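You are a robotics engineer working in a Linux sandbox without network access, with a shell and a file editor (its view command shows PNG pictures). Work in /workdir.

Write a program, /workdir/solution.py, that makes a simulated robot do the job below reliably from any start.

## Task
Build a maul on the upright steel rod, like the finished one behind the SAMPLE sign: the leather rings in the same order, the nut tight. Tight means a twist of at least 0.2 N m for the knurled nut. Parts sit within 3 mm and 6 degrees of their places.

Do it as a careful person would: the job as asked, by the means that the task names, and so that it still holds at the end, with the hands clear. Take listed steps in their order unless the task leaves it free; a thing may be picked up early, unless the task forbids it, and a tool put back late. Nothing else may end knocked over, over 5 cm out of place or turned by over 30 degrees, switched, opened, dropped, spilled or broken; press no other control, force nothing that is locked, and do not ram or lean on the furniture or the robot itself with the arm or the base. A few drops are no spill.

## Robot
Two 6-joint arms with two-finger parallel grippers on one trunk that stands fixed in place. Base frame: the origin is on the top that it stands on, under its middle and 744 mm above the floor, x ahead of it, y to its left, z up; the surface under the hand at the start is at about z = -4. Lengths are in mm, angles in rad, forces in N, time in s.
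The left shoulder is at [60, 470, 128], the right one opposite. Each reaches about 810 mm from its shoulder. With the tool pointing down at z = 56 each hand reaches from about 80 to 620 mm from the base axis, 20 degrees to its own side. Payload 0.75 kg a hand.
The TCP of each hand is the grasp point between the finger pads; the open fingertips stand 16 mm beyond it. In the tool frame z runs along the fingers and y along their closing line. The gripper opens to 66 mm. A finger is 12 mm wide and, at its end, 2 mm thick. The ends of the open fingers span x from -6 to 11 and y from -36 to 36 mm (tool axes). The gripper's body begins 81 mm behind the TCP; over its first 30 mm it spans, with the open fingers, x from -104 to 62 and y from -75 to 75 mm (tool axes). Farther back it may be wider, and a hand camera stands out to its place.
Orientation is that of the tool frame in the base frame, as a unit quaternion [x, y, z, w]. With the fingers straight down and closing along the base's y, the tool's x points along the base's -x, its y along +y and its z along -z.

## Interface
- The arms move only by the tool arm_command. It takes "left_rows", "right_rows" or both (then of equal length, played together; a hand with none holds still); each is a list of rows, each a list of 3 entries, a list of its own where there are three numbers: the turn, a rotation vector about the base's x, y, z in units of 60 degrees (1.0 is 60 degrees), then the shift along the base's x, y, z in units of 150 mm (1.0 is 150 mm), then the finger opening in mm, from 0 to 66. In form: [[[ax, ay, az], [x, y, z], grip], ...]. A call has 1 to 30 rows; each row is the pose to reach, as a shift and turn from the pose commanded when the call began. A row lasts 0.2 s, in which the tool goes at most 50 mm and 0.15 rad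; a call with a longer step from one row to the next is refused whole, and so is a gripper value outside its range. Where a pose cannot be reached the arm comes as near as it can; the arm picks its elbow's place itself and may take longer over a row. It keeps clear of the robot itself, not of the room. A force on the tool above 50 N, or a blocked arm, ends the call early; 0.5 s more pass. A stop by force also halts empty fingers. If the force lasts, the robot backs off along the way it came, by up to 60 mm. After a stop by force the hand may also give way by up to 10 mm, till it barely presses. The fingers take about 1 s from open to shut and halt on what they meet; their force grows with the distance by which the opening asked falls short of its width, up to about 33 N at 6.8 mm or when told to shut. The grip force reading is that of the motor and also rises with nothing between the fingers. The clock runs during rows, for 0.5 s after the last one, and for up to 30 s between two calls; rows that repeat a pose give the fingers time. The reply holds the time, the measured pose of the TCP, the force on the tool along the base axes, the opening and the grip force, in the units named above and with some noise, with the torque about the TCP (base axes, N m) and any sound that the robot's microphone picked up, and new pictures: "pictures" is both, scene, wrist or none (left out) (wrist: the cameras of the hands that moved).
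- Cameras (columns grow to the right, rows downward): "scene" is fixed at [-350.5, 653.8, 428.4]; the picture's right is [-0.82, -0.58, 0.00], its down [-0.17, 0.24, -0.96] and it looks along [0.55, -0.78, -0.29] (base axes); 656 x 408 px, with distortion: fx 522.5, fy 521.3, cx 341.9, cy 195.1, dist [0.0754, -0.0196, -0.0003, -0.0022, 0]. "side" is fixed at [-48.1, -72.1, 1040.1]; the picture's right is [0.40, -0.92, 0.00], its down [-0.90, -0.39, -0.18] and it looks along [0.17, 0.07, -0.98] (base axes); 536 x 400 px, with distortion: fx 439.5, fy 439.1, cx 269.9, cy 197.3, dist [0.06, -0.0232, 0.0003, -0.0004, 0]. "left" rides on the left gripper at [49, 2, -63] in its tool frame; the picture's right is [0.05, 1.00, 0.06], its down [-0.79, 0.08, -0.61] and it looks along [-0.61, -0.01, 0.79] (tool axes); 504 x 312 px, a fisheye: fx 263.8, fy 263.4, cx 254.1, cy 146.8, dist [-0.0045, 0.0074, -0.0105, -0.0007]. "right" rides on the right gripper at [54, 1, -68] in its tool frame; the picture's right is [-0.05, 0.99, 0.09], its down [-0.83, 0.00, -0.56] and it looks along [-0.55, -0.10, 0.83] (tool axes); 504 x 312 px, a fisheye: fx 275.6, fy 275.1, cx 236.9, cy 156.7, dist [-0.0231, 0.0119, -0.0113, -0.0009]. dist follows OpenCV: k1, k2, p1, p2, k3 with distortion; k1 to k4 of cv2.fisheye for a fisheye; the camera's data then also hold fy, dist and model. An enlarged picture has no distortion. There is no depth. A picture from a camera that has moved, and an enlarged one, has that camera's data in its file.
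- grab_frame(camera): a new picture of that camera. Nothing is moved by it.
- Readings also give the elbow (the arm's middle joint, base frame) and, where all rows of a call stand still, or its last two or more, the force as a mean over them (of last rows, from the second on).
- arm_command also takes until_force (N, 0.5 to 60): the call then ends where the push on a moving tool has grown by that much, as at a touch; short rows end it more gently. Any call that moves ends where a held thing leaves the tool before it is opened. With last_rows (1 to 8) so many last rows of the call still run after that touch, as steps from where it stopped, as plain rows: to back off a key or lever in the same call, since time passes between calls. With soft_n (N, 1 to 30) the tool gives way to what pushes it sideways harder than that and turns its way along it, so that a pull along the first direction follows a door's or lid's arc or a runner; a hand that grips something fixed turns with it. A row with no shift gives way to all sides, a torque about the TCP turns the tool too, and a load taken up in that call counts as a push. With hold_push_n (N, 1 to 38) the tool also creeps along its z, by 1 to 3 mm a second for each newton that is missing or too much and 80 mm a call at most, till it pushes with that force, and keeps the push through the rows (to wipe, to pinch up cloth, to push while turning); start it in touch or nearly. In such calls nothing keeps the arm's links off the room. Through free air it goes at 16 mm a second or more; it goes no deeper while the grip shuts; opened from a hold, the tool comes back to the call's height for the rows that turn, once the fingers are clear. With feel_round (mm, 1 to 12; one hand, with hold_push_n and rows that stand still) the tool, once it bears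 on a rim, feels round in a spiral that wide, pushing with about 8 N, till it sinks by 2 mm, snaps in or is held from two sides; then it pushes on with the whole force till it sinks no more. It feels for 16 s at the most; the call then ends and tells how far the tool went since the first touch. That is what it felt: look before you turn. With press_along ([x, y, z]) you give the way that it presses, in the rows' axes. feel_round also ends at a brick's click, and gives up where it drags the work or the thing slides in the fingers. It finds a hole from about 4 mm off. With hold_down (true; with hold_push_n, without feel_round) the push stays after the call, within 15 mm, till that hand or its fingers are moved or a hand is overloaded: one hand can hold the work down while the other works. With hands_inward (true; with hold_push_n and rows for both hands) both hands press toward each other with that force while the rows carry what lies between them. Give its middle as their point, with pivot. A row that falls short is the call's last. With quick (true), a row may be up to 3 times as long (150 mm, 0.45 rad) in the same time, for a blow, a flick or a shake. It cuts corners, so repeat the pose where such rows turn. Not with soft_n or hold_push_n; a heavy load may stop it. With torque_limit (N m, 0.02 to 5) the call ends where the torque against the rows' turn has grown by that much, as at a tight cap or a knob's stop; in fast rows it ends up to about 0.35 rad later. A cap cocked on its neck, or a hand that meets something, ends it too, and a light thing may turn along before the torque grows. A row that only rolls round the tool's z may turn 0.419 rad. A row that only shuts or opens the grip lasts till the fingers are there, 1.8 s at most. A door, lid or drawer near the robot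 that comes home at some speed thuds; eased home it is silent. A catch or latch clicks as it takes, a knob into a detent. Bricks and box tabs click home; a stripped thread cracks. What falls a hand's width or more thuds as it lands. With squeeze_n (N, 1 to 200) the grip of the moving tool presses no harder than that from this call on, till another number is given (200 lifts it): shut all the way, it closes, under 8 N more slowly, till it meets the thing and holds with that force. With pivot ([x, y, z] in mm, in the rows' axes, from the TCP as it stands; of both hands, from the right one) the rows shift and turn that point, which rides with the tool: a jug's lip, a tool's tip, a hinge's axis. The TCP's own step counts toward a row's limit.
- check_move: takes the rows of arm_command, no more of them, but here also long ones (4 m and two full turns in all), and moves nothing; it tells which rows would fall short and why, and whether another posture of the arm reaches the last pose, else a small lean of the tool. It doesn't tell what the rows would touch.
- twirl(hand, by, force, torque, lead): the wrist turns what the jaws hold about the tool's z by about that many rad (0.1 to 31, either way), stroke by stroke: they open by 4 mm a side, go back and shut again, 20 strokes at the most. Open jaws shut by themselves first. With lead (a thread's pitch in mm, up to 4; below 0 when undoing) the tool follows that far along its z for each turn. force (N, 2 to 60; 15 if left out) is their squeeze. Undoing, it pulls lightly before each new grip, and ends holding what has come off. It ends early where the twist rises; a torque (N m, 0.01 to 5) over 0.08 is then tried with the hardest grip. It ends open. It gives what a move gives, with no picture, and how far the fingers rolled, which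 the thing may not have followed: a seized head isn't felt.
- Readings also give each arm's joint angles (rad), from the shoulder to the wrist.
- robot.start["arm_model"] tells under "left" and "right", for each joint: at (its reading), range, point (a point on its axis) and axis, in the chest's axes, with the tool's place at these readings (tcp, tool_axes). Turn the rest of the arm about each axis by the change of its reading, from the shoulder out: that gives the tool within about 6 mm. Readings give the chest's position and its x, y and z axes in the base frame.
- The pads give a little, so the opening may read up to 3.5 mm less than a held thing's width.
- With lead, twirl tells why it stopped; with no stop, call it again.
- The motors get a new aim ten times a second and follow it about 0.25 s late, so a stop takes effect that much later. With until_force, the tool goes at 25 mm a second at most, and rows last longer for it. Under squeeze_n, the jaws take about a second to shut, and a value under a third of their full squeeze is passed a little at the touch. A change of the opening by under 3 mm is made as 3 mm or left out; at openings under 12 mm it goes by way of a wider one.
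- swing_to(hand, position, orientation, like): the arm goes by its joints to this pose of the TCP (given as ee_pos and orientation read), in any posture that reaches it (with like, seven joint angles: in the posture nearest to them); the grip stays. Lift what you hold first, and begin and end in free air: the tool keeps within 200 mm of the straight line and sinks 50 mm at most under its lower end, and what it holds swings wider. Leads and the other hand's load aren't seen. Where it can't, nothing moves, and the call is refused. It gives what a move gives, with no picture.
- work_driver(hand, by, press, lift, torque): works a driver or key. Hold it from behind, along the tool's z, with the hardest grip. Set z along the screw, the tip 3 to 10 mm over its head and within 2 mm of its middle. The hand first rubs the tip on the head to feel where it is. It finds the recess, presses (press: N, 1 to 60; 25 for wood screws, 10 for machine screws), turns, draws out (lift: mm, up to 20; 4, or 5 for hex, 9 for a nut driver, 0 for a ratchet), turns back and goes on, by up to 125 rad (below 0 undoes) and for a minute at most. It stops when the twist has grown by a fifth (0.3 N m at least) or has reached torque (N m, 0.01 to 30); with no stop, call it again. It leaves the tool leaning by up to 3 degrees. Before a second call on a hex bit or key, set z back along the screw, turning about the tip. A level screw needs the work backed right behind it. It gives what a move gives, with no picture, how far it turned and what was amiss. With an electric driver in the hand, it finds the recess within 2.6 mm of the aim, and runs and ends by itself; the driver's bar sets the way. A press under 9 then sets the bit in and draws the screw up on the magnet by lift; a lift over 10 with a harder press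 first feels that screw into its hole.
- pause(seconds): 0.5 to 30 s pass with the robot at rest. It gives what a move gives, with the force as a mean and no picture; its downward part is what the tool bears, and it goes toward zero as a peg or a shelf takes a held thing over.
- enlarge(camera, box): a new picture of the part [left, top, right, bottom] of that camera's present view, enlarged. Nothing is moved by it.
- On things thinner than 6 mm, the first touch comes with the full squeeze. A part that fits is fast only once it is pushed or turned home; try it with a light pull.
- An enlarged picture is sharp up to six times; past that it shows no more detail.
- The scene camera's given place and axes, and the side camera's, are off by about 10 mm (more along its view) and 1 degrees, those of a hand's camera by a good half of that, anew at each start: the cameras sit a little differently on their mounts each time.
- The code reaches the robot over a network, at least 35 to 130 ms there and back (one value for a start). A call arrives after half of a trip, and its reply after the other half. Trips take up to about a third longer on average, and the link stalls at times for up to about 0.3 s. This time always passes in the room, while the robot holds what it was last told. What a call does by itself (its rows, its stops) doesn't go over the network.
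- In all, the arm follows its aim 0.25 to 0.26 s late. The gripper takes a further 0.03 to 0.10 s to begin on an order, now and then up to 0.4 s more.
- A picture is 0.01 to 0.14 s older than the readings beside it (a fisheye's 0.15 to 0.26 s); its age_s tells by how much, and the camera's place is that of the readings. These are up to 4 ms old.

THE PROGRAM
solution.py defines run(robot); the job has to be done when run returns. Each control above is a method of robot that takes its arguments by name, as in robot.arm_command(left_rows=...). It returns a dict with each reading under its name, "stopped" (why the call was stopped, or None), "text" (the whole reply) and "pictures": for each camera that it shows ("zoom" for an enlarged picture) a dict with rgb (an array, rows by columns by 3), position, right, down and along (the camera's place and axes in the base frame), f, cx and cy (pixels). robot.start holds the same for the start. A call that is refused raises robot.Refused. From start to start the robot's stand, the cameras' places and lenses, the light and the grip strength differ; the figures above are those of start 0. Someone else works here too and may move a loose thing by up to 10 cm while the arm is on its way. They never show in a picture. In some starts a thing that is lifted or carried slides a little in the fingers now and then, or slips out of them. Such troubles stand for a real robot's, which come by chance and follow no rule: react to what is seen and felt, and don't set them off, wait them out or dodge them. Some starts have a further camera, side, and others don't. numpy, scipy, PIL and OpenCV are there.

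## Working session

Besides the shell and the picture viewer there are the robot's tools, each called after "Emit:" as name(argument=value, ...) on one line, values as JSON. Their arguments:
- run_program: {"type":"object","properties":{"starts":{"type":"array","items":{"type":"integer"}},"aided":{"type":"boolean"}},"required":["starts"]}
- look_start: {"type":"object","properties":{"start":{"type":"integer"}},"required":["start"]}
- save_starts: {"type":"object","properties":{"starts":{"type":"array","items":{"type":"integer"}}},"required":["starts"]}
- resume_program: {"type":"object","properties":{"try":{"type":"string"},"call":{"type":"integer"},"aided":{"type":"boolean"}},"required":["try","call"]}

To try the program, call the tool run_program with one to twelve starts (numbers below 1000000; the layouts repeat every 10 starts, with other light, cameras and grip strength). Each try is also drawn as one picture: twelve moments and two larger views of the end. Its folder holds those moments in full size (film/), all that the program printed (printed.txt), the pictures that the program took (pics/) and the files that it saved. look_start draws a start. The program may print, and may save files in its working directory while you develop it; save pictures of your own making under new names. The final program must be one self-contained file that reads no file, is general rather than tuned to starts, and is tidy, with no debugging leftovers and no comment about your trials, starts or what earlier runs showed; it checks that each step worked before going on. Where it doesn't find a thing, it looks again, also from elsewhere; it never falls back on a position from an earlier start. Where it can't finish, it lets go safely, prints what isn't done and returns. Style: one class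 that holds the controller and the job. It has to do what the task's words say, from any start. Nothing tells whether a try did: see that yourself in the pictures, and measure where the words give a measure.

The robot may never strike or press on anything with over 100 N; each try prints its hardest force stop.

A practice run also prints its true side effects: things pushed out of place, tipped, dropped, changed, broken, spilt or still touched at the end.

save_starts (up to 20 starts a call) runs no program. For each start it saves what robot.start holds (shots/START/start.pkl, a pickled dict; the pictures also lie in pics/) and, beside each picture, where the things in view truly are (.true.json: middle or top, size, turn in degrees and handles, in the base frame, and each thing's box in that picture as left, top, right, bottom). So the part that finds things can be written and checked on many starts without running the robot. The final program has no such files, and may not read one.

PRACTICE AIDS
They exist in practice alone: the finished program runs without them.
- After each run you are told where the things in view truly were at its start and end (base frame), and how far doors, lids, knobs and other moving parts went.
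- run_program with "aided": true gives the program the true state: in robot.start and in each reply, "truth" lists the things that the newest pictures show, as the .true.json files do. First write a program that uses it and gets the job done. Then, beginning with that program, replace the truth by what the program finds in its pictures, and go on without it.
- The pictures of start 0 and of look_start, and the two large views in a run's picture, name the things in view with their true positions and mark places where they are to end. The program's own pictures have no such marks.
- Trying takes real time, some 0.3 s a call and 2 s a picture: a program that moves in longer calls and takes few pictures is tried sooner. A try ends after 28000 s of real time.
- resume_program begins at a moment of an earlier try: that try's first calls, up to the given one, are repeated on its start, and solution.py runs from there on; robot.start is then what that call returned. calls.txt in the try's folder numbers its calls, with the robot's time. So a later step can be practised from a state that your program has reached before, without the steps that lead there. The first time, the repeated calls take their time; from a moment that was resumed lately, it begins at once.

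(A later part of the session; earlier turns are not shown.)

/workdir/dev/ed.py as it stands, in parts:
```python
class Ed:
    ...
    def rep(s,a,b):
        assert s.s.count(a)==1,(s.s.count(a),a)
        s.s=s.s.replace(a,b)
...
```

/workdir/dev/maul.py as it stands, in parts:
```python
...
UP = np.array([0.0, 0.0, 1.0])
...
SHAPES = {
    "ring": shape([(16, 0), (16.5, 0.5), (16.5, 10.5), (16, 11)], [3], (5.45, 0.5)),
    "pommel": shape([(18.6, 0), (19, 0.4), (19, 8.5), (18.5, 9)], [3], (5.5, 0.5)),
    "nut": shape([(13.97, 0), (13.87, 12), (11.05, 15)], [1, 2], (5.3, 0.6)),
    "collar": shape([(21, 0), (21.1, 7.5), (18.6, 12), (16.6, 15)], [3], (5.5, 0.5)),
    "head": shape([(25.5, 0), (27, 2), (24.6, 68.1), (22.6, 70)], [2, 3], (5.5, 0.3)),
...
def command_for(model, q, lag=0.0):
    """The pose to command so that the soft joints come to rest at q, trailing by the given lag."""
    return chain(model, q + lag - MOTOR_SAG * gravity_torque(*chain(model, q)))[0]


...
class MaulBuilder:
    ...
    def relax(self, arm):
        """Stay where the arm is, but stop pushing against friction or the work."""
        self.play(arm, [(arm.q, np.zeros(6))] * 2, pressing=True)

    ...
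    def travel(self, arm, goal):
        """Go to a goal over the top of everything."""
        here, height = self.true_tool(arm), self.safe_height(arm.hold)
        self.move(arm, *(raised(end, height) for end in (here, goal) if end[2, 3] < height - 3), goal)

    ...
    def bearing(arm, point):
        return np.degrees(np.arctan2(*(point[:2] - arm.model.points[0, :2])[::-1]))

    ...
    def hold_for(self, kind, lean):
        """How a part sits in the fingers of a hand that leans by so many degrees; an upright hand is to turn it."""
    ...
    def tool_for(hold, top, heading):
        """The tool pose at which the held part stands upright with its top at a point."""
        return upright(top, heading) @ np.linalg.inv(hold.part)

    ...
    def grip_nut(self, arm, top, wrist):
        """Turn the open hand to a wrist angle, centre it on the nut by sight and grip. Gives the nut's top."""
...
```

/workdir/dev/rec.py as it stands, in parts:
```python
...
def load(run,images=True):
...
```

```bash
cd /workdir && sed -n '820,$p' dev/maul.py; cat dev/dbg.py; cat dev/ed.py; cat solution.py
```

```text
        feet = feet[np.min([np.linalg.norm(feet[:, :2] - thing.xy, axis=1) for thing in self.things], 0) > 35]
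        edges = 0
        for arm, view in self.overviews:
            view.frame = self.camera(arm, view.q)
            edges = edges + stack_edges(view, feet, self.scale)
        arm = self.arms[self.attempt % 2]
        self.take_turn(arm)
        for _ in range(3):
            foot, readings = feet[edges.argmax()], []
            edges[np.linalg.norm(feet - foot, axis=1) < 40] = 0
            top = foot + self.scale * SEATS[-1] * UP
            for turn in (0, -25, 25):
                handle = top - 70 * UP
                goal = self.viewpoint(arm, handle, self.safe_height(None) + 5, self.bearing(arm, top) + turn, -30)
                if self.joints_for(arm, goal) is None:
                    continue
                self.travel(arm, goal)
                if found := self.sight(arm, "nut", top, 14):
                    top, view = found.top, self.look_closely(arm, handle, 70)
                    readings.append([side_tone(view, SHAPES[kind], self.scale, top - self.scale * (SEATS[-1] - seat) * UP)
                                     for kind, seat in zip(MAUL, SEATS) if kind == "ring"])
            if readings:
                break
        else:
            raise RuntimeError("the sample was not found")
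        self.sample = top[:2]
        rings = self.search(lambda thing: thing.kind == "ring", MAUL.count("ring"), self.stand.xy + SEARCH_STEPS[0])
        _, paired = linear_sum_assignment([[unlike(side, ring.tones) for ring in rings] for side in np.median(readings, 0)])
        self.ring_tones = [np.median(rings[k].tones, 0) for k in paired]

    def search(self, wanted, count, near):
        """Look round a place, then all over the board, till the map holds so many wanted things."""
        for middle in (near, *(self.stand.xy + step for step in SEARCH_STEPS)):
            arm = self.arms[int(middle[1] < 0)]
            for attitude in OVERVIEWS[:3]:
                if sum(map(wanted, self.things)) < count and self.overview(arm, middle, *attitude):
                    self.scan(arm)
                    self.drop_doubles()
        if sum(map(wanted, self.things)) < count:
            raise RuntimeError("a part was not found")
        return list(filter(wanted, self.things))

    def take_turn(self, arm):
        """Clear the board for one arm."""
        for other in self.arms:
            if other is not arm and other.side * self.true_tool(other)[1, 3] < 350:
                self.park(other)

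    def comes_next(self, thing):
        """Whether a thing is of the kind, and a ring of the colour, that goes onto the rod next."""
        if thing.kind != MAUL[self.built] or thing.kind != "ring":
            return thing.kind == MAUL[self.built]
        gaps = [unlike(wanted, thing.tones) for wanted in self.ring_tones]
        return gaps[self.built - MAUL.index("ring")] < min(gaps) + 0.07

    # ------------------------------------------------------------ planning

    def hold_for(self, kind, lean):
        """How a part sits in the fingers of a hand that leans by so many degrees; an upright hand is to turn it."""
        body, axes = SHAPES[kind], downward(0, -lean).T
        height = self.scale * body.height
        depth = min(height - 2 - 5 * np.sin(np.radians(lean)), 18) if lean else height - 5
        contact = np.array([PAD if lean else 0.5, 0, TIP])
        width = 2 * self.scale * np.interp(-depth / self.scale, *body.profile.T[::-1])
        return Record(kind=kind, part=pose(axes, contact + depth * axes[:, 2]), height=height, depth=depth, width=width,
                      opening=min(OPEN, width + 12), hang=TIP + height - depth)

    @staticmethod
    def tool_for(hold, top, heading):
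        """The tool pose at which the held part stands upright with its top at a point."""
        return upright(top, heading) @ np.linalg.inv(hold.part)

    def clearance(self, arm, tool, q, opening, near):
        """The least distance from the hand and forearm to anything but what stands at the place of work."""
        posts = [[*thing.xy, self.scale * SHAPES[thing.kind].radius, self.level(thing.kind)] for thing in self.things]
        for xy, count in ((self.tip.xy, self.built), (self.sample, len(MAUL))):
            posts += [[*xy, self.scale * SHAPES[kind].radius, self.board + self.scale * seat]
                      for kind, seat in zip(MAUL[:count], SEATS)]
        posts += [[*self.tip.xy, 12, self.level("tip")], [*self.sample, 68, self.board + 26], *OWN_BODY]
        posts = np.array([post for post in posts if np.linalg.norm(post[:2] - near[:2]) > 15])
        elbow, wrist = chain(arm.model, q)[2][[2, 4]]
        forearm = np.linspace(wrist, elbow, 20)[:, None] + block((-25, 25), (-25, 25), (-30, -30))
        points = np.vstack([out_of(tool, np.vstack([HAND_POINTS, finger_points(opening)])), forearm.reshape(-1, 3)])
        aside = np.linalg.norm(points[:, None, :2] - posts[:, :2], axis=2) - posts[:, 2]
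        return np.maximum(aside, points[:, 2:] - posts[:, 3]).min()

    def stance(self, arm, hold, top):
        """The best heading for working at a place from above, with its merit; None if there is none."""
        options = []
        for turn in range(-75, 76, 15):
            heading = self.bearing(arm, top) + turn
            tool = self.tool_for(hold, top, heading)
            q = self.joints_for(arm, tool)
            if q is None or self.joints_for(arm, raised(tool, self.safe_height(hold) + 3), q) is None:
                continue
            room = self.clearance(arm, tool, q, hold.opening, top)
            if room > 1 and abs(q[4]) > 0.25:
                options.append(Record(heading=heading, merit=min(room, 14) - 0.07 * abs(turn)))
        return max(options, key=lambda option: option.merit, default=None)

    def lowest_top(self, hold):
        """How low the held part's top can go on the rod: to its seat, or till the hand nears the rod's tip."""
        points = into(hold.part, HAND_POINTS)
        headroom = points[np.hypot(*points[:, :2].T) < 15, 2].min(initial=200)
        return max(self.board + self.scale * RESTS[self.built] + 1.5, self.level("tip") + 6 - headroom)

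    def plan(self, things):
        """Which of the things to take to the rod: the best arm, hold and headings."""
        options = []
        for arm, thing in ((arm, thing) for arm in self.arms for thing in things):
            for lean in (30, 20, 36):
                hold = self.hold_for(thing.kind, lean)
                start = self.stance(arm, hold, self.top_of(thing))
                finish = start and self.stance(arm, hold, np.r_[self.tip.xy, self.lowest_top(hold)])
                if finish:
                    hold.arm, hold.thing, hold.pick_heading, hold.heading = arm, thing, start.heading, finish.heading
                    hold.merit = min(start.merit, finish.merit) + 0.02 * arm.side * thing.xy[1]
                    options.append(hold)
                    if start.merit > 6:
                        break
        if not options:
            self.things = [other for other in self.things if not self.comes_next(other)]
            raise RuntimeError(f"no hand can get at the {things[0].kind}")
        return max(options, key=lambda option: option.merit)

    # ------------------------------------------------------------ handling

    def pick(self, hold):
        """Take a part off the board, following it with the camera down to the last millimetres."""
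        arm, top = hold.arm, self.top_of(hold.thing)
        self.take_turn(arm)
        self.things = [other for other in self.things if other is not hold.thing]
        arm.grip = OPEN
        over = shifted(self.tool_for(hold, top, hold.pick_heading), (hold.depth + 14) * UP)
        self.travel(arm, over @ pose(np.eye(3), [12, 0, -25]))
        for slack, above in ((16, hold.depth + 6), (6, 0), (5, None)):
            found = self.sight(arm, hold.kind, top, slack, sizes=np.arange(0.88, 1.13, 0.04))
            if found is None or abs(found.top[2] - self.level(hold.kind)) > 7 or slack > 6 and not self.comes_next(found):
                raise RuntimeError(f"the {hold.kind} is no longer where it was")
            moved, top = np.linalg.norm(found.top - top), found.top
            if above is not None:
                arm.grip = hold.opening
                self.settle(arm, shifted(self.tool_for(hold, top, hold.pick_heading), above * UP), 2 if above else 1.2)
        if moved > 3:
            raise RuntimeError(f"the {hold.kind} has moved")
        hold.source, hold.part = top, np.linalg.inv(self.true_tool(arm)) @ upright(top, hold.pick_heading)
        hold.part[1, 3] = 0
        self.take_hold(arm, hold, SQUEEZE)
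        self.move(arm, shifted(self.true_tool(arm), 25 * UP), step=10)
        self.measure_hold(arm)

    def take_hold(self, arm, hold, squeeze):
        arm.hold = hold
        self.set_grip(arm, 0, squeeze_n=squeeze)
        if not self.holds(arm):
            raise RuntimeError(f"the fingers missed the {hold.kind}")

    @staticmethod
    def holds(arm):
        return arm.hold is not None and -6 < arm.opening - arm.hold.width < 3

    def let_go(self, arm):
        self.relax(arm)
        self.set_grip(arm, arm.hold.opening)
        arm.hold = None

    def measure_hold(self, arm):
        """See how the part sits in the fingers now."""
        hold, tool = arm.hold, self.true_tool(arm)
        expected = tool @ hold.part
        for slack, lean in ((6, 0.05), (12, 0.3), (6, 0.1)) if self.holds(arm) else ():
            if found := self.sight(arm, hold.kind, expected[:3, 3], slack, lean=lean, axes=expected[:3, :3]):
                turned, expected = np.linalg.norm(found.axis - expected[:3, 2]), found.place
                if turned < 0.06:
                    hold.part = np.linalg.inv(tool) @ found.place
                    return
        raise RuntimeError(f"the {hold.kind} has slipped")

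    def foot(self, arm):
        """Where the middle of the held part's underside is."""
        return out_of(self.true_tool(arm) @ arm.hold.part, [0, 0, -arm.hold.height])

    def guide(self, arm, foot, **options):
        """Move the held part, upright, till its underside is at a point."""
        self.move(arm, self.tool_for(arm.hold, foot + arm.hold.height * UP, arm.hold.heading), **options)

    def aim(self, arm):
        """Bring the held part just over the rod's tip, and tell where that is."""
        hold, tip = arm.hold, self.top_of(self.tip)
        eye = into(hold.part, arm.mount[:3, 3]) + hold.height * UP
        hidden = 7 - eye[0] + (eye[0] + self.scale * SHAPES[hold.kind].radius) * (1 + 22 / eye[2])
        aside = upright(np.zeros(3), hold.heading)[:3, 0] * max(0, hidden) * (hold.kind != "head")
        self.travel(arm, self.tool_for(hold, tip + aside + (24 + hold.height) * UP, hold.heading))
        self.measure_hold(arm)
        if hold.kind != "head":
            found = self.sight(arm, "tip", tip, 5)
            if found is None:
                raise RuntimeError("the rod's tip is out of sight")
            tip = found.top
        for gap in (12, 7, 4, 3.5, 3, 2.5, 2):
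            self.guide(arm, tip + gap * UP, step=5)
            if gap < 5 and np.linalg.norm((self.foot(arm) - tip)[:2]) < 0.6:
                break
        return tip

    def thread(self, arm):
        """Thread the held part onto the rod and take it down as far as the hand can go."""
        hold = arm.hold
        push, entered = (7, 1.2) if hold.kind == "nut" else (8, 5)
        for _ in range(4):
            tip = self.aim(arm)
            self.guide(arm, tip - push * UP, step=1.5, pressing=True)
            if self.foot(arm)[2] < tip[2] - entered:
                break
        else:
            self.guide(arm, tip + 20 * UP, step=10)
            raise RuntimeError(f"the {hold.kind} does not go onto the rod")
        first, last = tip[2] - push, self.lowest_top(hold) - hold.height
        for height in np.linspace(first, last, int(np.ceil((first - last) / 25)) + 1)[1:]:
            self.guide(arm, np.r_[tip[:2], height], step=5)

    def on_rod(self, arm):
        """Whether the hand has brought its part to the rod's tip or farther."""
        offset = self.foot(arm) - self.top_of(self.tip)
        return np.hypot(*offset[:2]) < 8 and offset[2] < 14

    def check_seat(self, hold):
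        """See that a part that was let go on the rod sits in its place."""
        arm, top = hold.arm, np.r_[self.tip.xy, self.board + self.scale * RESTS[self.built]]
        release = self.tool_for(hold, np.r_[self.tip.xy, self.lowest_top(hold)], hold.heading)
        for back in (0, 30, 70):
            goal = release @ pose(np.eye(3), [0, 0, -back])
            if np.linalg.norm(difference(goal, self.true_tool(arm))[3:]) > 8:
                self.move(arm, goal, step=12)
            found = self.sight(arm, hold.kind, top, 5)
            if found and abs(height_over(found.view.frame[:3, 3], found.top, top) - top[2]) < 4:
                return
        raise RuntimeError(f"the {hold.kind} does not sit in its place")

    def grip_nut(self, arm, top, wrist):
        """Turn the open hand to a wrist angle, centre it on the nut by sight and grip. Gives the nut's top."""
        hold = self.hold_for("nut", 0)
        self.relax(arm)
        self.roll(arm, wrist - arm.wrist)
        found = self.sight(arm, "nut", top, 7, sizes=np.arange(0.88, 1.13, 0.04))
        if found is None:
            raise RuntimeError("the nut is out of sight")
        heading = np.degrees(np.arctan2(*-self.true_tool(arm)[1::-1, 0]))
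        self.settle(arm, self.tool_for(hold, found.top, heading), 1.1)
        self.take_hold(arm, hold, 200)
        return found.top

    def wrench(self, arm):
        """Turn the gripped nut on in small steps; gives the highest twist that it withstood."""
        twists = []
        while len(twists) < 9 and max(twists, default=0) < 0.45:
            self.roll(arm, 0.09, pace=0.05)
            twists.append(arm.twist)
        return max(twists)

    # ------------------------------------------------------------ the job

    def add_part(self):
        """Take the next part to the rod and leave it in its place."""
        hold = self.plan(self.search(self.comes_next, 1, self.last_place))
        try:
            self.pick(hold)
            self.thread(hold.arm)
        except RuntimeError:
            self.last_place = self.true_tool(hold.arm)[:2, 3]
            if hold.arm.hold is None or not self.on_rod(hold.arm):
                raise
        self.let_go(hold.arm)
        self.check_seat(hold)
        self.built += 1

    def tighten(self):
        """Run the nut down stroke by stroke, till it has withstood the twist of a tight nut in two grips."""
        hold, top = self.hold_for("nut", 0), np.r_[self.tip.xy, self.board + self.scale * (SEATS[-1] + RESTS[-1]) / 2]
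        arm = min(self.arms, key=lambda arm: np.linalg.norm(top - arm.model.points[0]))
        self.take_turn(arm)
        arm.grip = hold.opening
        self.travel(arm, self.tool_for(hold, top + 22 * UP, self.bearing(arm, top)))
        seated, withstood = False, 0
        for _ in range(14):
            top = self.grip_nut(arm, top, -0.5 if seated else -ROLL_RANGE)
            gap = top[2] - self.board - self.scale * SEATS[-1]
            if seated:
                twist_met = self.wrench(arm)
                seated, withstood = twist_met > 0.15, withstood + (twist_met > TIGHT)
            else:
                self.move(arm, shifted(self.true_tool(arm), -0.7 * UP), pressing=True)
                stop = self.roll(arm, ROLL_RANGE - arm.wrist, lead=PITCH, torque_limit=0.12)
                seated = bool(stop) or arm.twist > 0.15
            self.let_go(arm)
            if withstood > 1 and gap < 3:
                return
        raise RuntimeError("the nut does not come tight on the pommel")

    def free_hands(self):
        """Put a held part back where it was taken, and open the fingers."""
        for arm in (arm for arm in self.arms if arm.hold):
            try:
                if self.holds(arm) and not self.on_rod(arm):
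                    goal = self.tool_for(arm.hold, arm.hold.source + UP, arm.hold.pick_heading)
                    self.travel(arm, shifted(goal, 20 * UP))
                    self.move(arm, goal, step=5, pressing=True)
            except self.setbacks as setback:
                print(f"Setback: {setback}.")
            self.let_go(arm)

    def clear_away(self):
        for arm in self.arms[::-1]:
            self.take_turn(arm)

    def persist(self, step):
        """Do a step, again after a setback; tells whether it worked in the end."""
        for self.attempt in range(TRIES):
            try:
                step()
                return True
            except self.setbacks as setback:
                print(f"Setback: {setback}.")
                self.free_hands()
        return False

    def build(self):
        looking = [partial(step, arm) for arm in self.arms for step in (self.fit_mount, self.survey, self.find_tip)]
        steps = [self.clear_away, *looking, self.read_sample, *[self.add_part] * len(MAUL), self.tighten]
        done = all(self.persist(step) for step in steps)
        self.persist(self.clear_away)
        if done:
            print("The maul is built and its nut is tight.")
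        else:
            print(f"Not done: {len(MAUL) - self.built} parts are missing on the rod, and the nut is not known to be tight.")


def run(robot):
    MaulBuilder(robot).build()
"""logging subclass"""
import sys; sys.path.insert(0,'/workdir/dev')
import maul
from maul import *
from rec import *
import traceback,os
cv2.setNumThreads(1);T0=time.time()
def draw(v,body,scale,place,crop=1.5):
    fr=np.linalg.inv(v.frame)@place;P,_=outline(body,into(fr,np.zeros(3))/scale);L=out_of(fr,P*scale);px=lens_project(v.lens,L);ok=in_sight(v,L)
    q=px[ok] if ok.sum()>10 else px
    c=(q.max(0)+q.min(0))/2;h=(q.max(0)-q.min(0)).max()/2*crop;k=150/h
    im=cv2.warpAffine(np.clip(v.image[...,::-1],0,255).astype(np.uint8),np.array([[k,0,150-k*c[0]],[0,k,150-k*c[1]]]),(300,300))
    for u in (px[ok]-c)*k+150: cv2.circle(im,tuple((u*8).round().astype(int)),6,(255,0,255),-1,cv2.LINE_AA,3)
    return im
_loc=maul.locate;LAST=[None]
def loc(view,body,scale,*a,**k):
    f=_loc(view,body,scale,*a,**k);LAST[0]=(view,body,scale,f);return f
maul.locate=loc
_st=maul.side_tone;ST={}
def st(view,body,scale,top):
    im=ST.setdefault(id(view),(len(ST),view,np.clip(view.image[...,::-1],0,255).astype(np.uint8).copy()))
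    f=unit((view.frame[:3,3]-top)*[1,1,0])
    for d in (.3,.75): cv2.circle(im[2],tuple(lens_project(view.lens,into(view.frame,top+scale*body.radius*f-d*scale*body.height*UP)).round().astype(int)),2,(255,0,255),-1)
    cv2.imwrite('ov/sample%d.png'%im[0],im[2]);return _st(view,body,scale,top)
maul.side_tone=st
class Dbg(MaulBuilder):
    def __init__(s,robot): super().__init__(robot if isinstance(robot,Replay) else Rec(robot));os.makedirs('ov',exist_ok=True)
    def L(s,*a):
        if s.G: log('     guide',*s.G);s.G.clear()
        log('[%d %.0f]'%(s.robot.n,s.robot.t),*a)
    def take_readings(s,r):
        if r.get('stopped'): s.L('STOPPED',r['stopped'])
        ex=[l for l in r['text'].split('\n') if l and not l.startswith(('time','left_','right_','chest','left joints allow','right joints allow'))]
        if ex and s.robot.n:s.L('TEXT',' | '.join(ex)[:400])
        return super().take_readings(r)
    def scan(s,arm,*a,**k):
        r=super().scan(arm,*a,**k);s.L('scan',arm.name,' '.join('%s%.2f'%(f.kind[0],f.merit) for f in r[1]),'things',len(s.things));return r
    def report(s):
        s.L('board %.1f scale %.4f'%(s.board,s.scale),'tip',s.tip.xy,' '.join('%s(%.0f,%.0f)x%d'%(t.kind,*t.xy,len(t.tones)) for t in s.things))
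        for a in s.arms:
            e=[(np.linalg.norm(np.cross(unit(x.ray),into(s.camera(a,x.q),s.top_of(x.thing)))),x.thing.kind=='tip',np.linalg.norm(x.ray)*s.scale-np.linalg.norm(into(s.camera(a,x.q),s.top_of(x.thing)))) for x in s.sightings if x.arm is a];e=np.array(e)
            s.L(a.name,'err',np.degrees(a.errors[:6]),'lat med/max',np.median(e[:,0]).round(2),e[:,0].max().round(2),'tip lat',e[e[:,1]>0,0],'range',e[e[:,1]>0,2])
    def read_sample(s):
        s.report();super().read_sample();s.L('sample',s.sample,*s.ring_tones)
    def sight(s,arm,kind,top,slack,**k):
        r=super().sight(arm,kind,top,slack,**k);v,b,sc,f=LAST[0];who=traceback.extract_stack()[-2].name
        s.L(' sight',who,kind,'OK' if r else 'NONE','d',f.top-top,'sup %.2f seen %.2f score %.2f tilt %.1f'%(f.support,f.seen,f.score,np.degrees(np.arccos(min(1,f.axis[2])))),f.tones[0] if who=='pick' and kind=='ring' else '')
        pickle.dump(dict(n=s.robot.n,who=who,kind=kind,frame=v.frame,fingers=v.fingers,arm=arm.name,top=top,found=f.place,scale=sc,level=s.level(kind),k=k,slack=slack),open('sights.pkl','ab'))
        im=draw(v,b,sc,f.place);cv2.imwrite('ov/%04d_%s_%s.png'%(s.robot.n,who,kind),im);return r
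    def plan(s,*a,**k):
        t=time.time();h=super().plan(*a,**k);s.L('plan',s.built,h.kind,h.thing.xy,h and (h.arm.name,round(h.pick_heading),round(h.heading),'lean %.0f merit %.1f'%(np.degrees(np.arccos(-h.part[2,2])),h.merit)),'%.1fs'%(time.time()-t));return h
    def settle(s,arm,goal,tol):
        n=s.robot.n;super().settle(arm,goal,tol);s.L(' settle',s.robot.n-n,difference(s.true_tool(arm),goal)[3:],'F',arm.force)
    def measure_hold(s,arm,*a):
        p=arm.hold.part;r=super().measure_hold(arm,*a);d=difference(arm.hold.part,p);s.L(' hold',arm.hold.part[:3,3],'change deg',np.degrees(d[:3]),'mm',d[3:],'open',arm.opening,'w %.1f'%arm.hold.width);return r
    def guide(s,arm,foot,*a,**k):
        try: return super().guide(arm,foot,*a,**k)
        finally:
            e=s.foot(arm)-foot;s.G.append('%.0f:(%.1f %.1f %.1f|%.0f)'%(foot[2]-s.level('tip'),*e,arm.force[2]))
    G=[]
    def roll(s,a,angle,*x,**k):
        p=s.true_tool(a)[:3,3];q=a.q.copy();r=super().roll(a,angle,*x,**k)
        if abs(angle)<.1: s.G.append('T%.2f'%a.twist)
        else: s.L(' roll %.2f got %.2f'%(angle,a.q[5]-q[5]),'d',s.true_tool(a)[:3,3]-p,'F',a.force,'T %.2f'%a.twist,a.opening)
        return r
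    def grip_nut(s,*a):
        t=super().grip_nut(*a);s.L(' nut gap %.2f'%(t[2]-s.board-s.scale*SEATS[-1]),s.robot.last[a[0].name+'_grip_force']);return t
    def persist(s,step):
        nm=getattr(step,'func',step).__name__
        def f():
            s.L('STEP',nm,s.built,'attempt',s.attempt,'real %.0f'%(time.time()-T0))
            r,sb=s.robot,s.setbacks;s.robot=s.setbacks=None;ov=s.overviews
            if nm not in('read_sample',): s.overviews=[]
            pickle.dump(s,open('state_%d.pkl'%r.n,'wb'));s.robot,s.setbacks,s.overviews=r,sb,ov
            try: step()
            except Exception as e: s.L('SETBACK',repr(e),[x.name for x in traceback.extract_tb(e.__traceback__)]);raise
        return super().persist(f)
    def truth(s,near=40):
        r=s.robot.grab_frame(camera='scene')
        for t in r.get('truth',[]):
            if 'centre' in t and np.hypot(*(t['centre'][:2]-s.tip.xy))<near:s.L('  TRUE',t['name'],t['centre'],t.get('foot_top_z'),t.get('tilt'))
def restore(robot,f):
    b=pickle.load(open(f,'rb'));b.robot=Rec(robot);b.setbacks=(RuntimeError,robot.Refused);os.makedirs('ov',exist_ok=True);b.take_readings(robot.start);return b
class Ed:
    def __init__(s,f='/workdir/dev/maul.py'): s.f=f;s.s=open(f).read()
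    def rep(s,a,b):
        assert s.s.count(a)==1,(s.s.count(a),a)
        s.s=s.s.replace(a,b)
    def between(s,a,b,new):
        assert s.s.count(a)==1,(s.s.count(a),a)
        i=s.s.index(a);j=s.s.index(b,i+1) if b else len(s.s);s.s=s.s[:i]+new+s.s[j:]
    def __enter__(s): return s
    def __exit__(s,t,*a):
        if t is None: open(s.f,'w').write(s.s)
import sys; sys.path.insert(0,'/workdir/dev')
from dbg import *
def run(robot):
    Dbg(robot).build()
```

```bash
cd /workdir && ls runs | tail -12; d=$(ls -d runs/021_*54*); grep -n "STEP tighten" $d/dbg.txt | head; sed -n "$(grep -n 'STEP tighten' $d/dbg.txt | head -1 | cut -d: -f1),\$p" $d/dbg.txt | cut -c1-200 | head -70
```

```text
016_start9
017_start9
018_start9
019_start9
020_start43
020_start46
021_start50
021_start51
021_start52
021_start54
021_start55
021_start57
228:[600 616] STEP tighten 13 attempt 0 real 1223
264:[663 714] STEP tighten 13 attempt 1 real 1596
268:[667 720] STEP tighten 13 attempt 2 real 1610
272:[672 730] STEP tighten 13 attempt 3 real 1618
276:[677 740] STEP tighten 13 attempt 4 real 1626
[600 616] STEP tighten 13 attempt 0 real 1223
[603 622]  roll -2.81 got -2.80 d [ 0.9   1.9  -2.65] F [ 0.8  3.  -0.4] T -0.01 40.9
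[604 622]  sight grip_nut nut OK d [-0.1  -0.88  3.96] sup 0.89 seen 1.00 score 0.56 tilt 0.0 
[607 626]  settle 3 [0.27 0.04 0.  ] F [-0.7 -4.3 -2.1]
[608 627]  nut gap 8.52 31.8
[610 632]  roll 5.60 got 5.59 d [ 0.52  0.66 -1.43] F [0.7 1.9 6.1] T 0.04 28.0
[614 639]  roll -5.59 got -5.59 d [-0.19  0.9   0.1 ] F [0.9 5.5 2.2] T 0.01 40.9
[615 639]  sight grip_nut nut OK d [-0.14  0.2  -1.06] sup 0.88 seen 1.00 score 0.56 tilt 0.0 
[616 640]  settle 1 [0.62 0.7  0.03] F [1.3 5.5 2.4]
[617 642]  nut gap 7.46 31.8
[619 647]  roll 5.60 got 5.60 d [-0.52 -0.83 -1.33] F [ 0.7  3.8 -0.1] T 0.04 27.6
[623 654]  roll -5.59 got -5.59 d [-0.04  0.29  0.11] F [ 1.4  2.3 -0.8] T -0.02 41.6
[624 654]  sight grip_nut nut OK d [ 0.45 -0.12 -1.66] sup 0.90 seen 1.00 score 0.52 tilt 0.0 
[626 656]  settle 2 [0.91 0.54 0.3 ] F [-0.7 -3.3 -1.9]
[627 657]  nut gap 5.80 32.1
[629 662]  roll 5.62 got 5.62 d [ 0.22  0.68 -2.04] F [0.1 2.5 7.9] T 0.04 27.6
[633 669]  roll -5.60 got -5.60 d [-0.06 -0.02 -0.02] F [ 0.  -1.3  0.1] T -0.01 41.6
[634 669]  sight grip_nut nut OK d [-0.23  0.32 -1.4 ] sup 0.86 seen 1.00 score 0.54 tilt 0.0 
[635 670]  settle 1 [ 0.7  -0.28 -0.64] F [ 1.4  1.3 -1.7]
[636 672]  nut gap 4.40 32.3
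[638 677]  roll 5.60 got 5.59 d [-0.74 -0.47 -1.17] F [0.6 3.7 0.2] T 0.01 27.6
[642 684]  roll -5.59 got -5.59 d [-0.18  0.36 -0.07] F [0.5 2.7 0.6] T 0.01 41.6
[643 684]  sight grip_nut nut OK d [ 0.19  0.24 -1.39] sup 0.90 seen 1.00 score 0.52 tilt 0.0 
[645 686]  settle 2 [ 0.19 -0.06 -0.2 ] F [-1.7 -4.5 -1.6]
[646 688]  nut gap 3.01 31.8
[648 692]  roll 5.61 got 5.60 d [ 0.04  0.73 -1.82] F [ 0.4 -0.5  3.6] T 0.06 27.6
[652 700]  roll -5.60 got -5.59 d [-0.08 -0.09 -0.03] F [ 0.9  0.  -0.8] T -0.04 41.6
[653 700]  sight grip_nut nut OK d [ 0.02 -0.32 -1.4 ] sup 0.91 seen 1.00 score 0.53 tilt 0.0 
[655 702]  settle 2 [-0.65 -0.16  0.16] F [0.7 5.7 2. ]
[656 703]  nut gap 1.61 32.3
[658 708] STOPPED stopped in row 15 (right hand): the torque grew by the amount asked; the commanded pose is now the measured one
[658 708] TEXT stopped in row 15 (right hand): the torque grew by the amount asked; the commanded pose is now the measured one
[658 708]  roll 5.59 got 5.44 d [ 1.07 -0.65 -1.18] F [ 0.   2.8 -0.5] T -0.14 27.6
[662 714]  roll -3.11 got -3.11 d [ 0.24  2.78 -0.01] F [0.2 5.1 7. ] T -0.01 41.6
[663 714]  sight grip_nut nut NONE d [5.15 6.7  5.31] sup 0.24 seen 0.93 score 0.09 tilt 0.0 
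[663 714] SETBACK RuntimeError('the nut is out of sight') ['f', 'tighten', 'grip_nut', 'grip_nut']
[663 714] STEP tighten 13 attempt 1 real 1596
[666 720]  roll -2.78 got -2.78 d [-2.23 -1.38  2.49] F [ 0.5  0.2 -0.3] T 0.00 41.6
[667 720]  sight grip_nut nut NONE d [9.64 4.02 2.17] sup 0.07 seen 0.97 score 0.10 tilt 0.0 
[667 720] SETBACK RuntimeError('the nut is out of sight') ['f', 'tighten', 'grip_nut', 'grip_nut']
[667 720] STEP tighten 13 attempt 2 real 1610
[671 730]  roll -2.79 got -2.79 d [-0.96 -0.76 -1.4 ] F [-0.7 -0.3 -1.4] T -0.01 41.6
[672 730]  sight grip_nut nut NONE d [ 5.86 -4.48 -9.99] sup 0.08 seen 1.00 score 0.10 tilt 0.0 
[672 730] SETBACK RuntimeError('the nut is out of sight') ['f', 'tighten', 'grip_nut', 'grip_nut']
[672 730] STEP tighten 13 attempt 3 real 1618
[676 740]  roll -2.80 got -2.80 d [ 0.03 -0.23 -0.02] F [ 0.6  2.  -0.6] T 0.01 41.6
[677 740]  sight grip_nut nut NONE d [  1.49  -2.25 -14.02] sup 0.08 seen 1.00 score 0.11 tilt 0.0 
[677 740] SETBACK RuntimeError('the nut is out of sight') ['f', 'tighten', 'grip_nut', 'grip_nut']
[677 740] STEP tighten 13 attempt 4 real 1626
[681 750]  roll -2.81 got -2.80 d [ 0.06 -0.77  0.15] F [0.5 1.2 0.1] T -0.04 41.6
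[682 750]  sight grip_nut nut NONE d [  3.15  -2.53 -10.72] sup 0.04 seen 1.00 score 0.10 tilt 0.0 
[682 750] SETBACK RuntimeError('the nut is out of sight') ['f', 'tighten', 'grip_nut', 'grip_nut']
[682 750] STEP clear_away 13 attempt 0 real 1634
```

```bash
cd /workdir && cat dev/rec.py; d=runs/021_start54; ls $d | head -30; sed -n '655,664p' $d/calls.txt | cut -c1-300
```

```text
import pickle,numpy as np,cv2,glob,time
np.set_printoptions(precision=2,suppress=True,linewidth=180)
_f=None
def log(*a):
    global _f
    if _f is None:_f=open('dbg.txt','a')
    print(*a,file=_f,flush=True)
class Rec:
    """wraps the robot, records every reply (pictures are saved by the runner)"""
    def __init__(s,robot):
        s._r=robot;s.start=robot.start;s.Refused=robot.Refused;s.n=0;s._f=open('calls.pkl','wb');s.tag=None;s.truth={};s.t=0;s._put('start',{},robot.start)
    def _put(s,name,k,r):
        d=dict(r);d['pictures']={c:{a:b for a,b in p.items() if a!='rgb'} for c,p in r.get('pictures',{}).items()}
        s.t=r.get('time',s.t);s.last=r
        pickle.dump(dict(n=s.n,name=name,args=k,reply=d,tag=s.tag),s._f);s._f.flush()
    def __getattr__(s,name):
        def f(**k):
            r=getattr(s._r,name)(**k);s.n+=1;s._put(name,k,r);return r
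        return f
def load(run,images=True):
    out=[];f=open(run+'/calls.pkl','rb')
    while 1:
        try: out.append(pickle.load(f))
        except EOFError: break
    files={c:sorted(glob.glob(f'{run}/pics/*_{c}.png'),key=lambda x:int(x.split('/')[-1].split('_')[0])) for c in ('left','right','zoom','scene','side')}
    for c in out:
        for cam,p in c['reply']['pictures'].items():
            p['file']=files[cam].pop(0) if files[cam] else None
            if images and p['file']:p['rgb']=cv2.imread(p['file'])[...,::-1].copy()
    return out
class Replay:
    Refused=ValueError
    def __init__(s,run): s.calls=load(run);s.start=s.calls[0]['reply'];s.n=0;s.t=0
    def __getattr__(s,name):
        def f(**k):
            s.n+=1;c=s.calls[s.n];assert c['name']==name,(s.n,name,c['name']);s.t=c['reply'].get('time',s.t);s.last=c['reply'];return c['reply']
        return f
calls.pkl
calls.txt
dbg.txt
film
film.png
ov
pics
printed.txt
sights.pkl
solution.py
state_0.pkl
state_118.pkl
state_126.pkl
state_127.pkl
state_2.pkl
state_235.pkl
state_247.pkl
state_257.pkl
state_284.pkl
state_3.pkl
state_309.pkl
state_334.pkl
state_336.pkl
state_364.pkl
state_390.pkl
state_416.pkl
state_443.pkl
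state_470.pkl
state_492.pkl
state_537.pkl
655 701.9 s arm_command
656 703.3 s arm_command
657 704.4 s arm_command
658 708.1 s arm_command
659 709.0 s arm_command
660 710.4 s arm_command
661 711.4 s arm_command
662 713.7 s arm_command
663 713.8 s enlarge
664 716.4 s arm_command
```

```bash
cd /workdir/dev && cp maul.py maul_v21.py.txt && python3 - <<'EOF'
from ed import Ed
with Ed() as e:
    e.rep('''        arm.command = command_for(arm.model, arm.q, arm.lag) if reply["stopped"] else commands[-1]
        return reply["stopped"]''','''        arm.command = commands[-1]
        if reply["stopped"]:
            arm.command, arm.lag = command_for(arm.model, arm.q), np.zeros(6)
        return reply["stopped"]''')
    e.rep('''        arm.grip = hold.opening
        self.travel(arm, self.tool_for(hold, top + 22 * UP, self.bearing(arm, top)))''','''        arm.grip = hold.opening = 2 * self.scale * SHAPES["pommel"].radius + 14
        self.travel(arm, self.tool_for(hold, top + 22 * UP, self.bearing(arm, top)))''')
    e.rep('''    def grip_nut(self, arm, top, wrist):''','''    def grip_nut(self, arm, hold, top, wrist):''')
    e.rep('''        hold = self.hold_for("nut", 0)
        self.relax(arm)''','''        self.relax(arm)''')
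    e.rep('self.grip_nut(arm, top, -0.5','self.grip_nut(arm, hold, top, -0.5')
EOF
cd /workdir; python3 - <<'EOF'
import sys; sys.path.insert(0,'dev')
from rec import *
c=load('runs/021_start54',False)
for x in c[654:664]:
    r=x['reply']
    if 'right_ee_pos' in r: print(x['n'],r['right_ee_pos'],r['right_ft_force'],r['right_opening'],np.array(x['args'].get('right_rows',[[[0]*3,[0]*3,0]])[-1][1])*150)
EOF
```

```text
654 [123.2, -62.8, 231.0] [1.4, 4.7, 1.7] 41.6 [-2.18 -3.9   3.11]
655 [122.8, -64.1, 231.5] [0.7, 5.7, 2.0] 41.6 [ 1.05 -0.37  0.21]
656 [122.9, -63.9, 231.5] [0.6, 5.9, 2.0] 27.6 [0. 0. 0.]
657 [122.9, -63.8, 231.5] [1.2, 5.4, 1.8] 27.6 [-0.09  0.16 -0.62]
658 [124.0, -64.6, 230.4] [0.0, 2.8, -0.5] 27.6 [ 0.04  0.07 -1.33]
659 [124.1, -64.5, 230.3] [-1.3, -4.4, 0.7] 27.6 [-0.32  1.83 -2.55]
660 [124.7, -64.2, 228.8] [-0.2, -4.8, -1.8] 41.6 [0. 0. 0.]
661 [125.0, -63.7, 227.8] [-0.8, -5.3, -2.4] 41.6 [ 0.6   0.38 -1.58]
662 [125.1, -60.8, 228.1] [0.2, 5.1, 7.0] 41.6 [0. 0. 0.]
```

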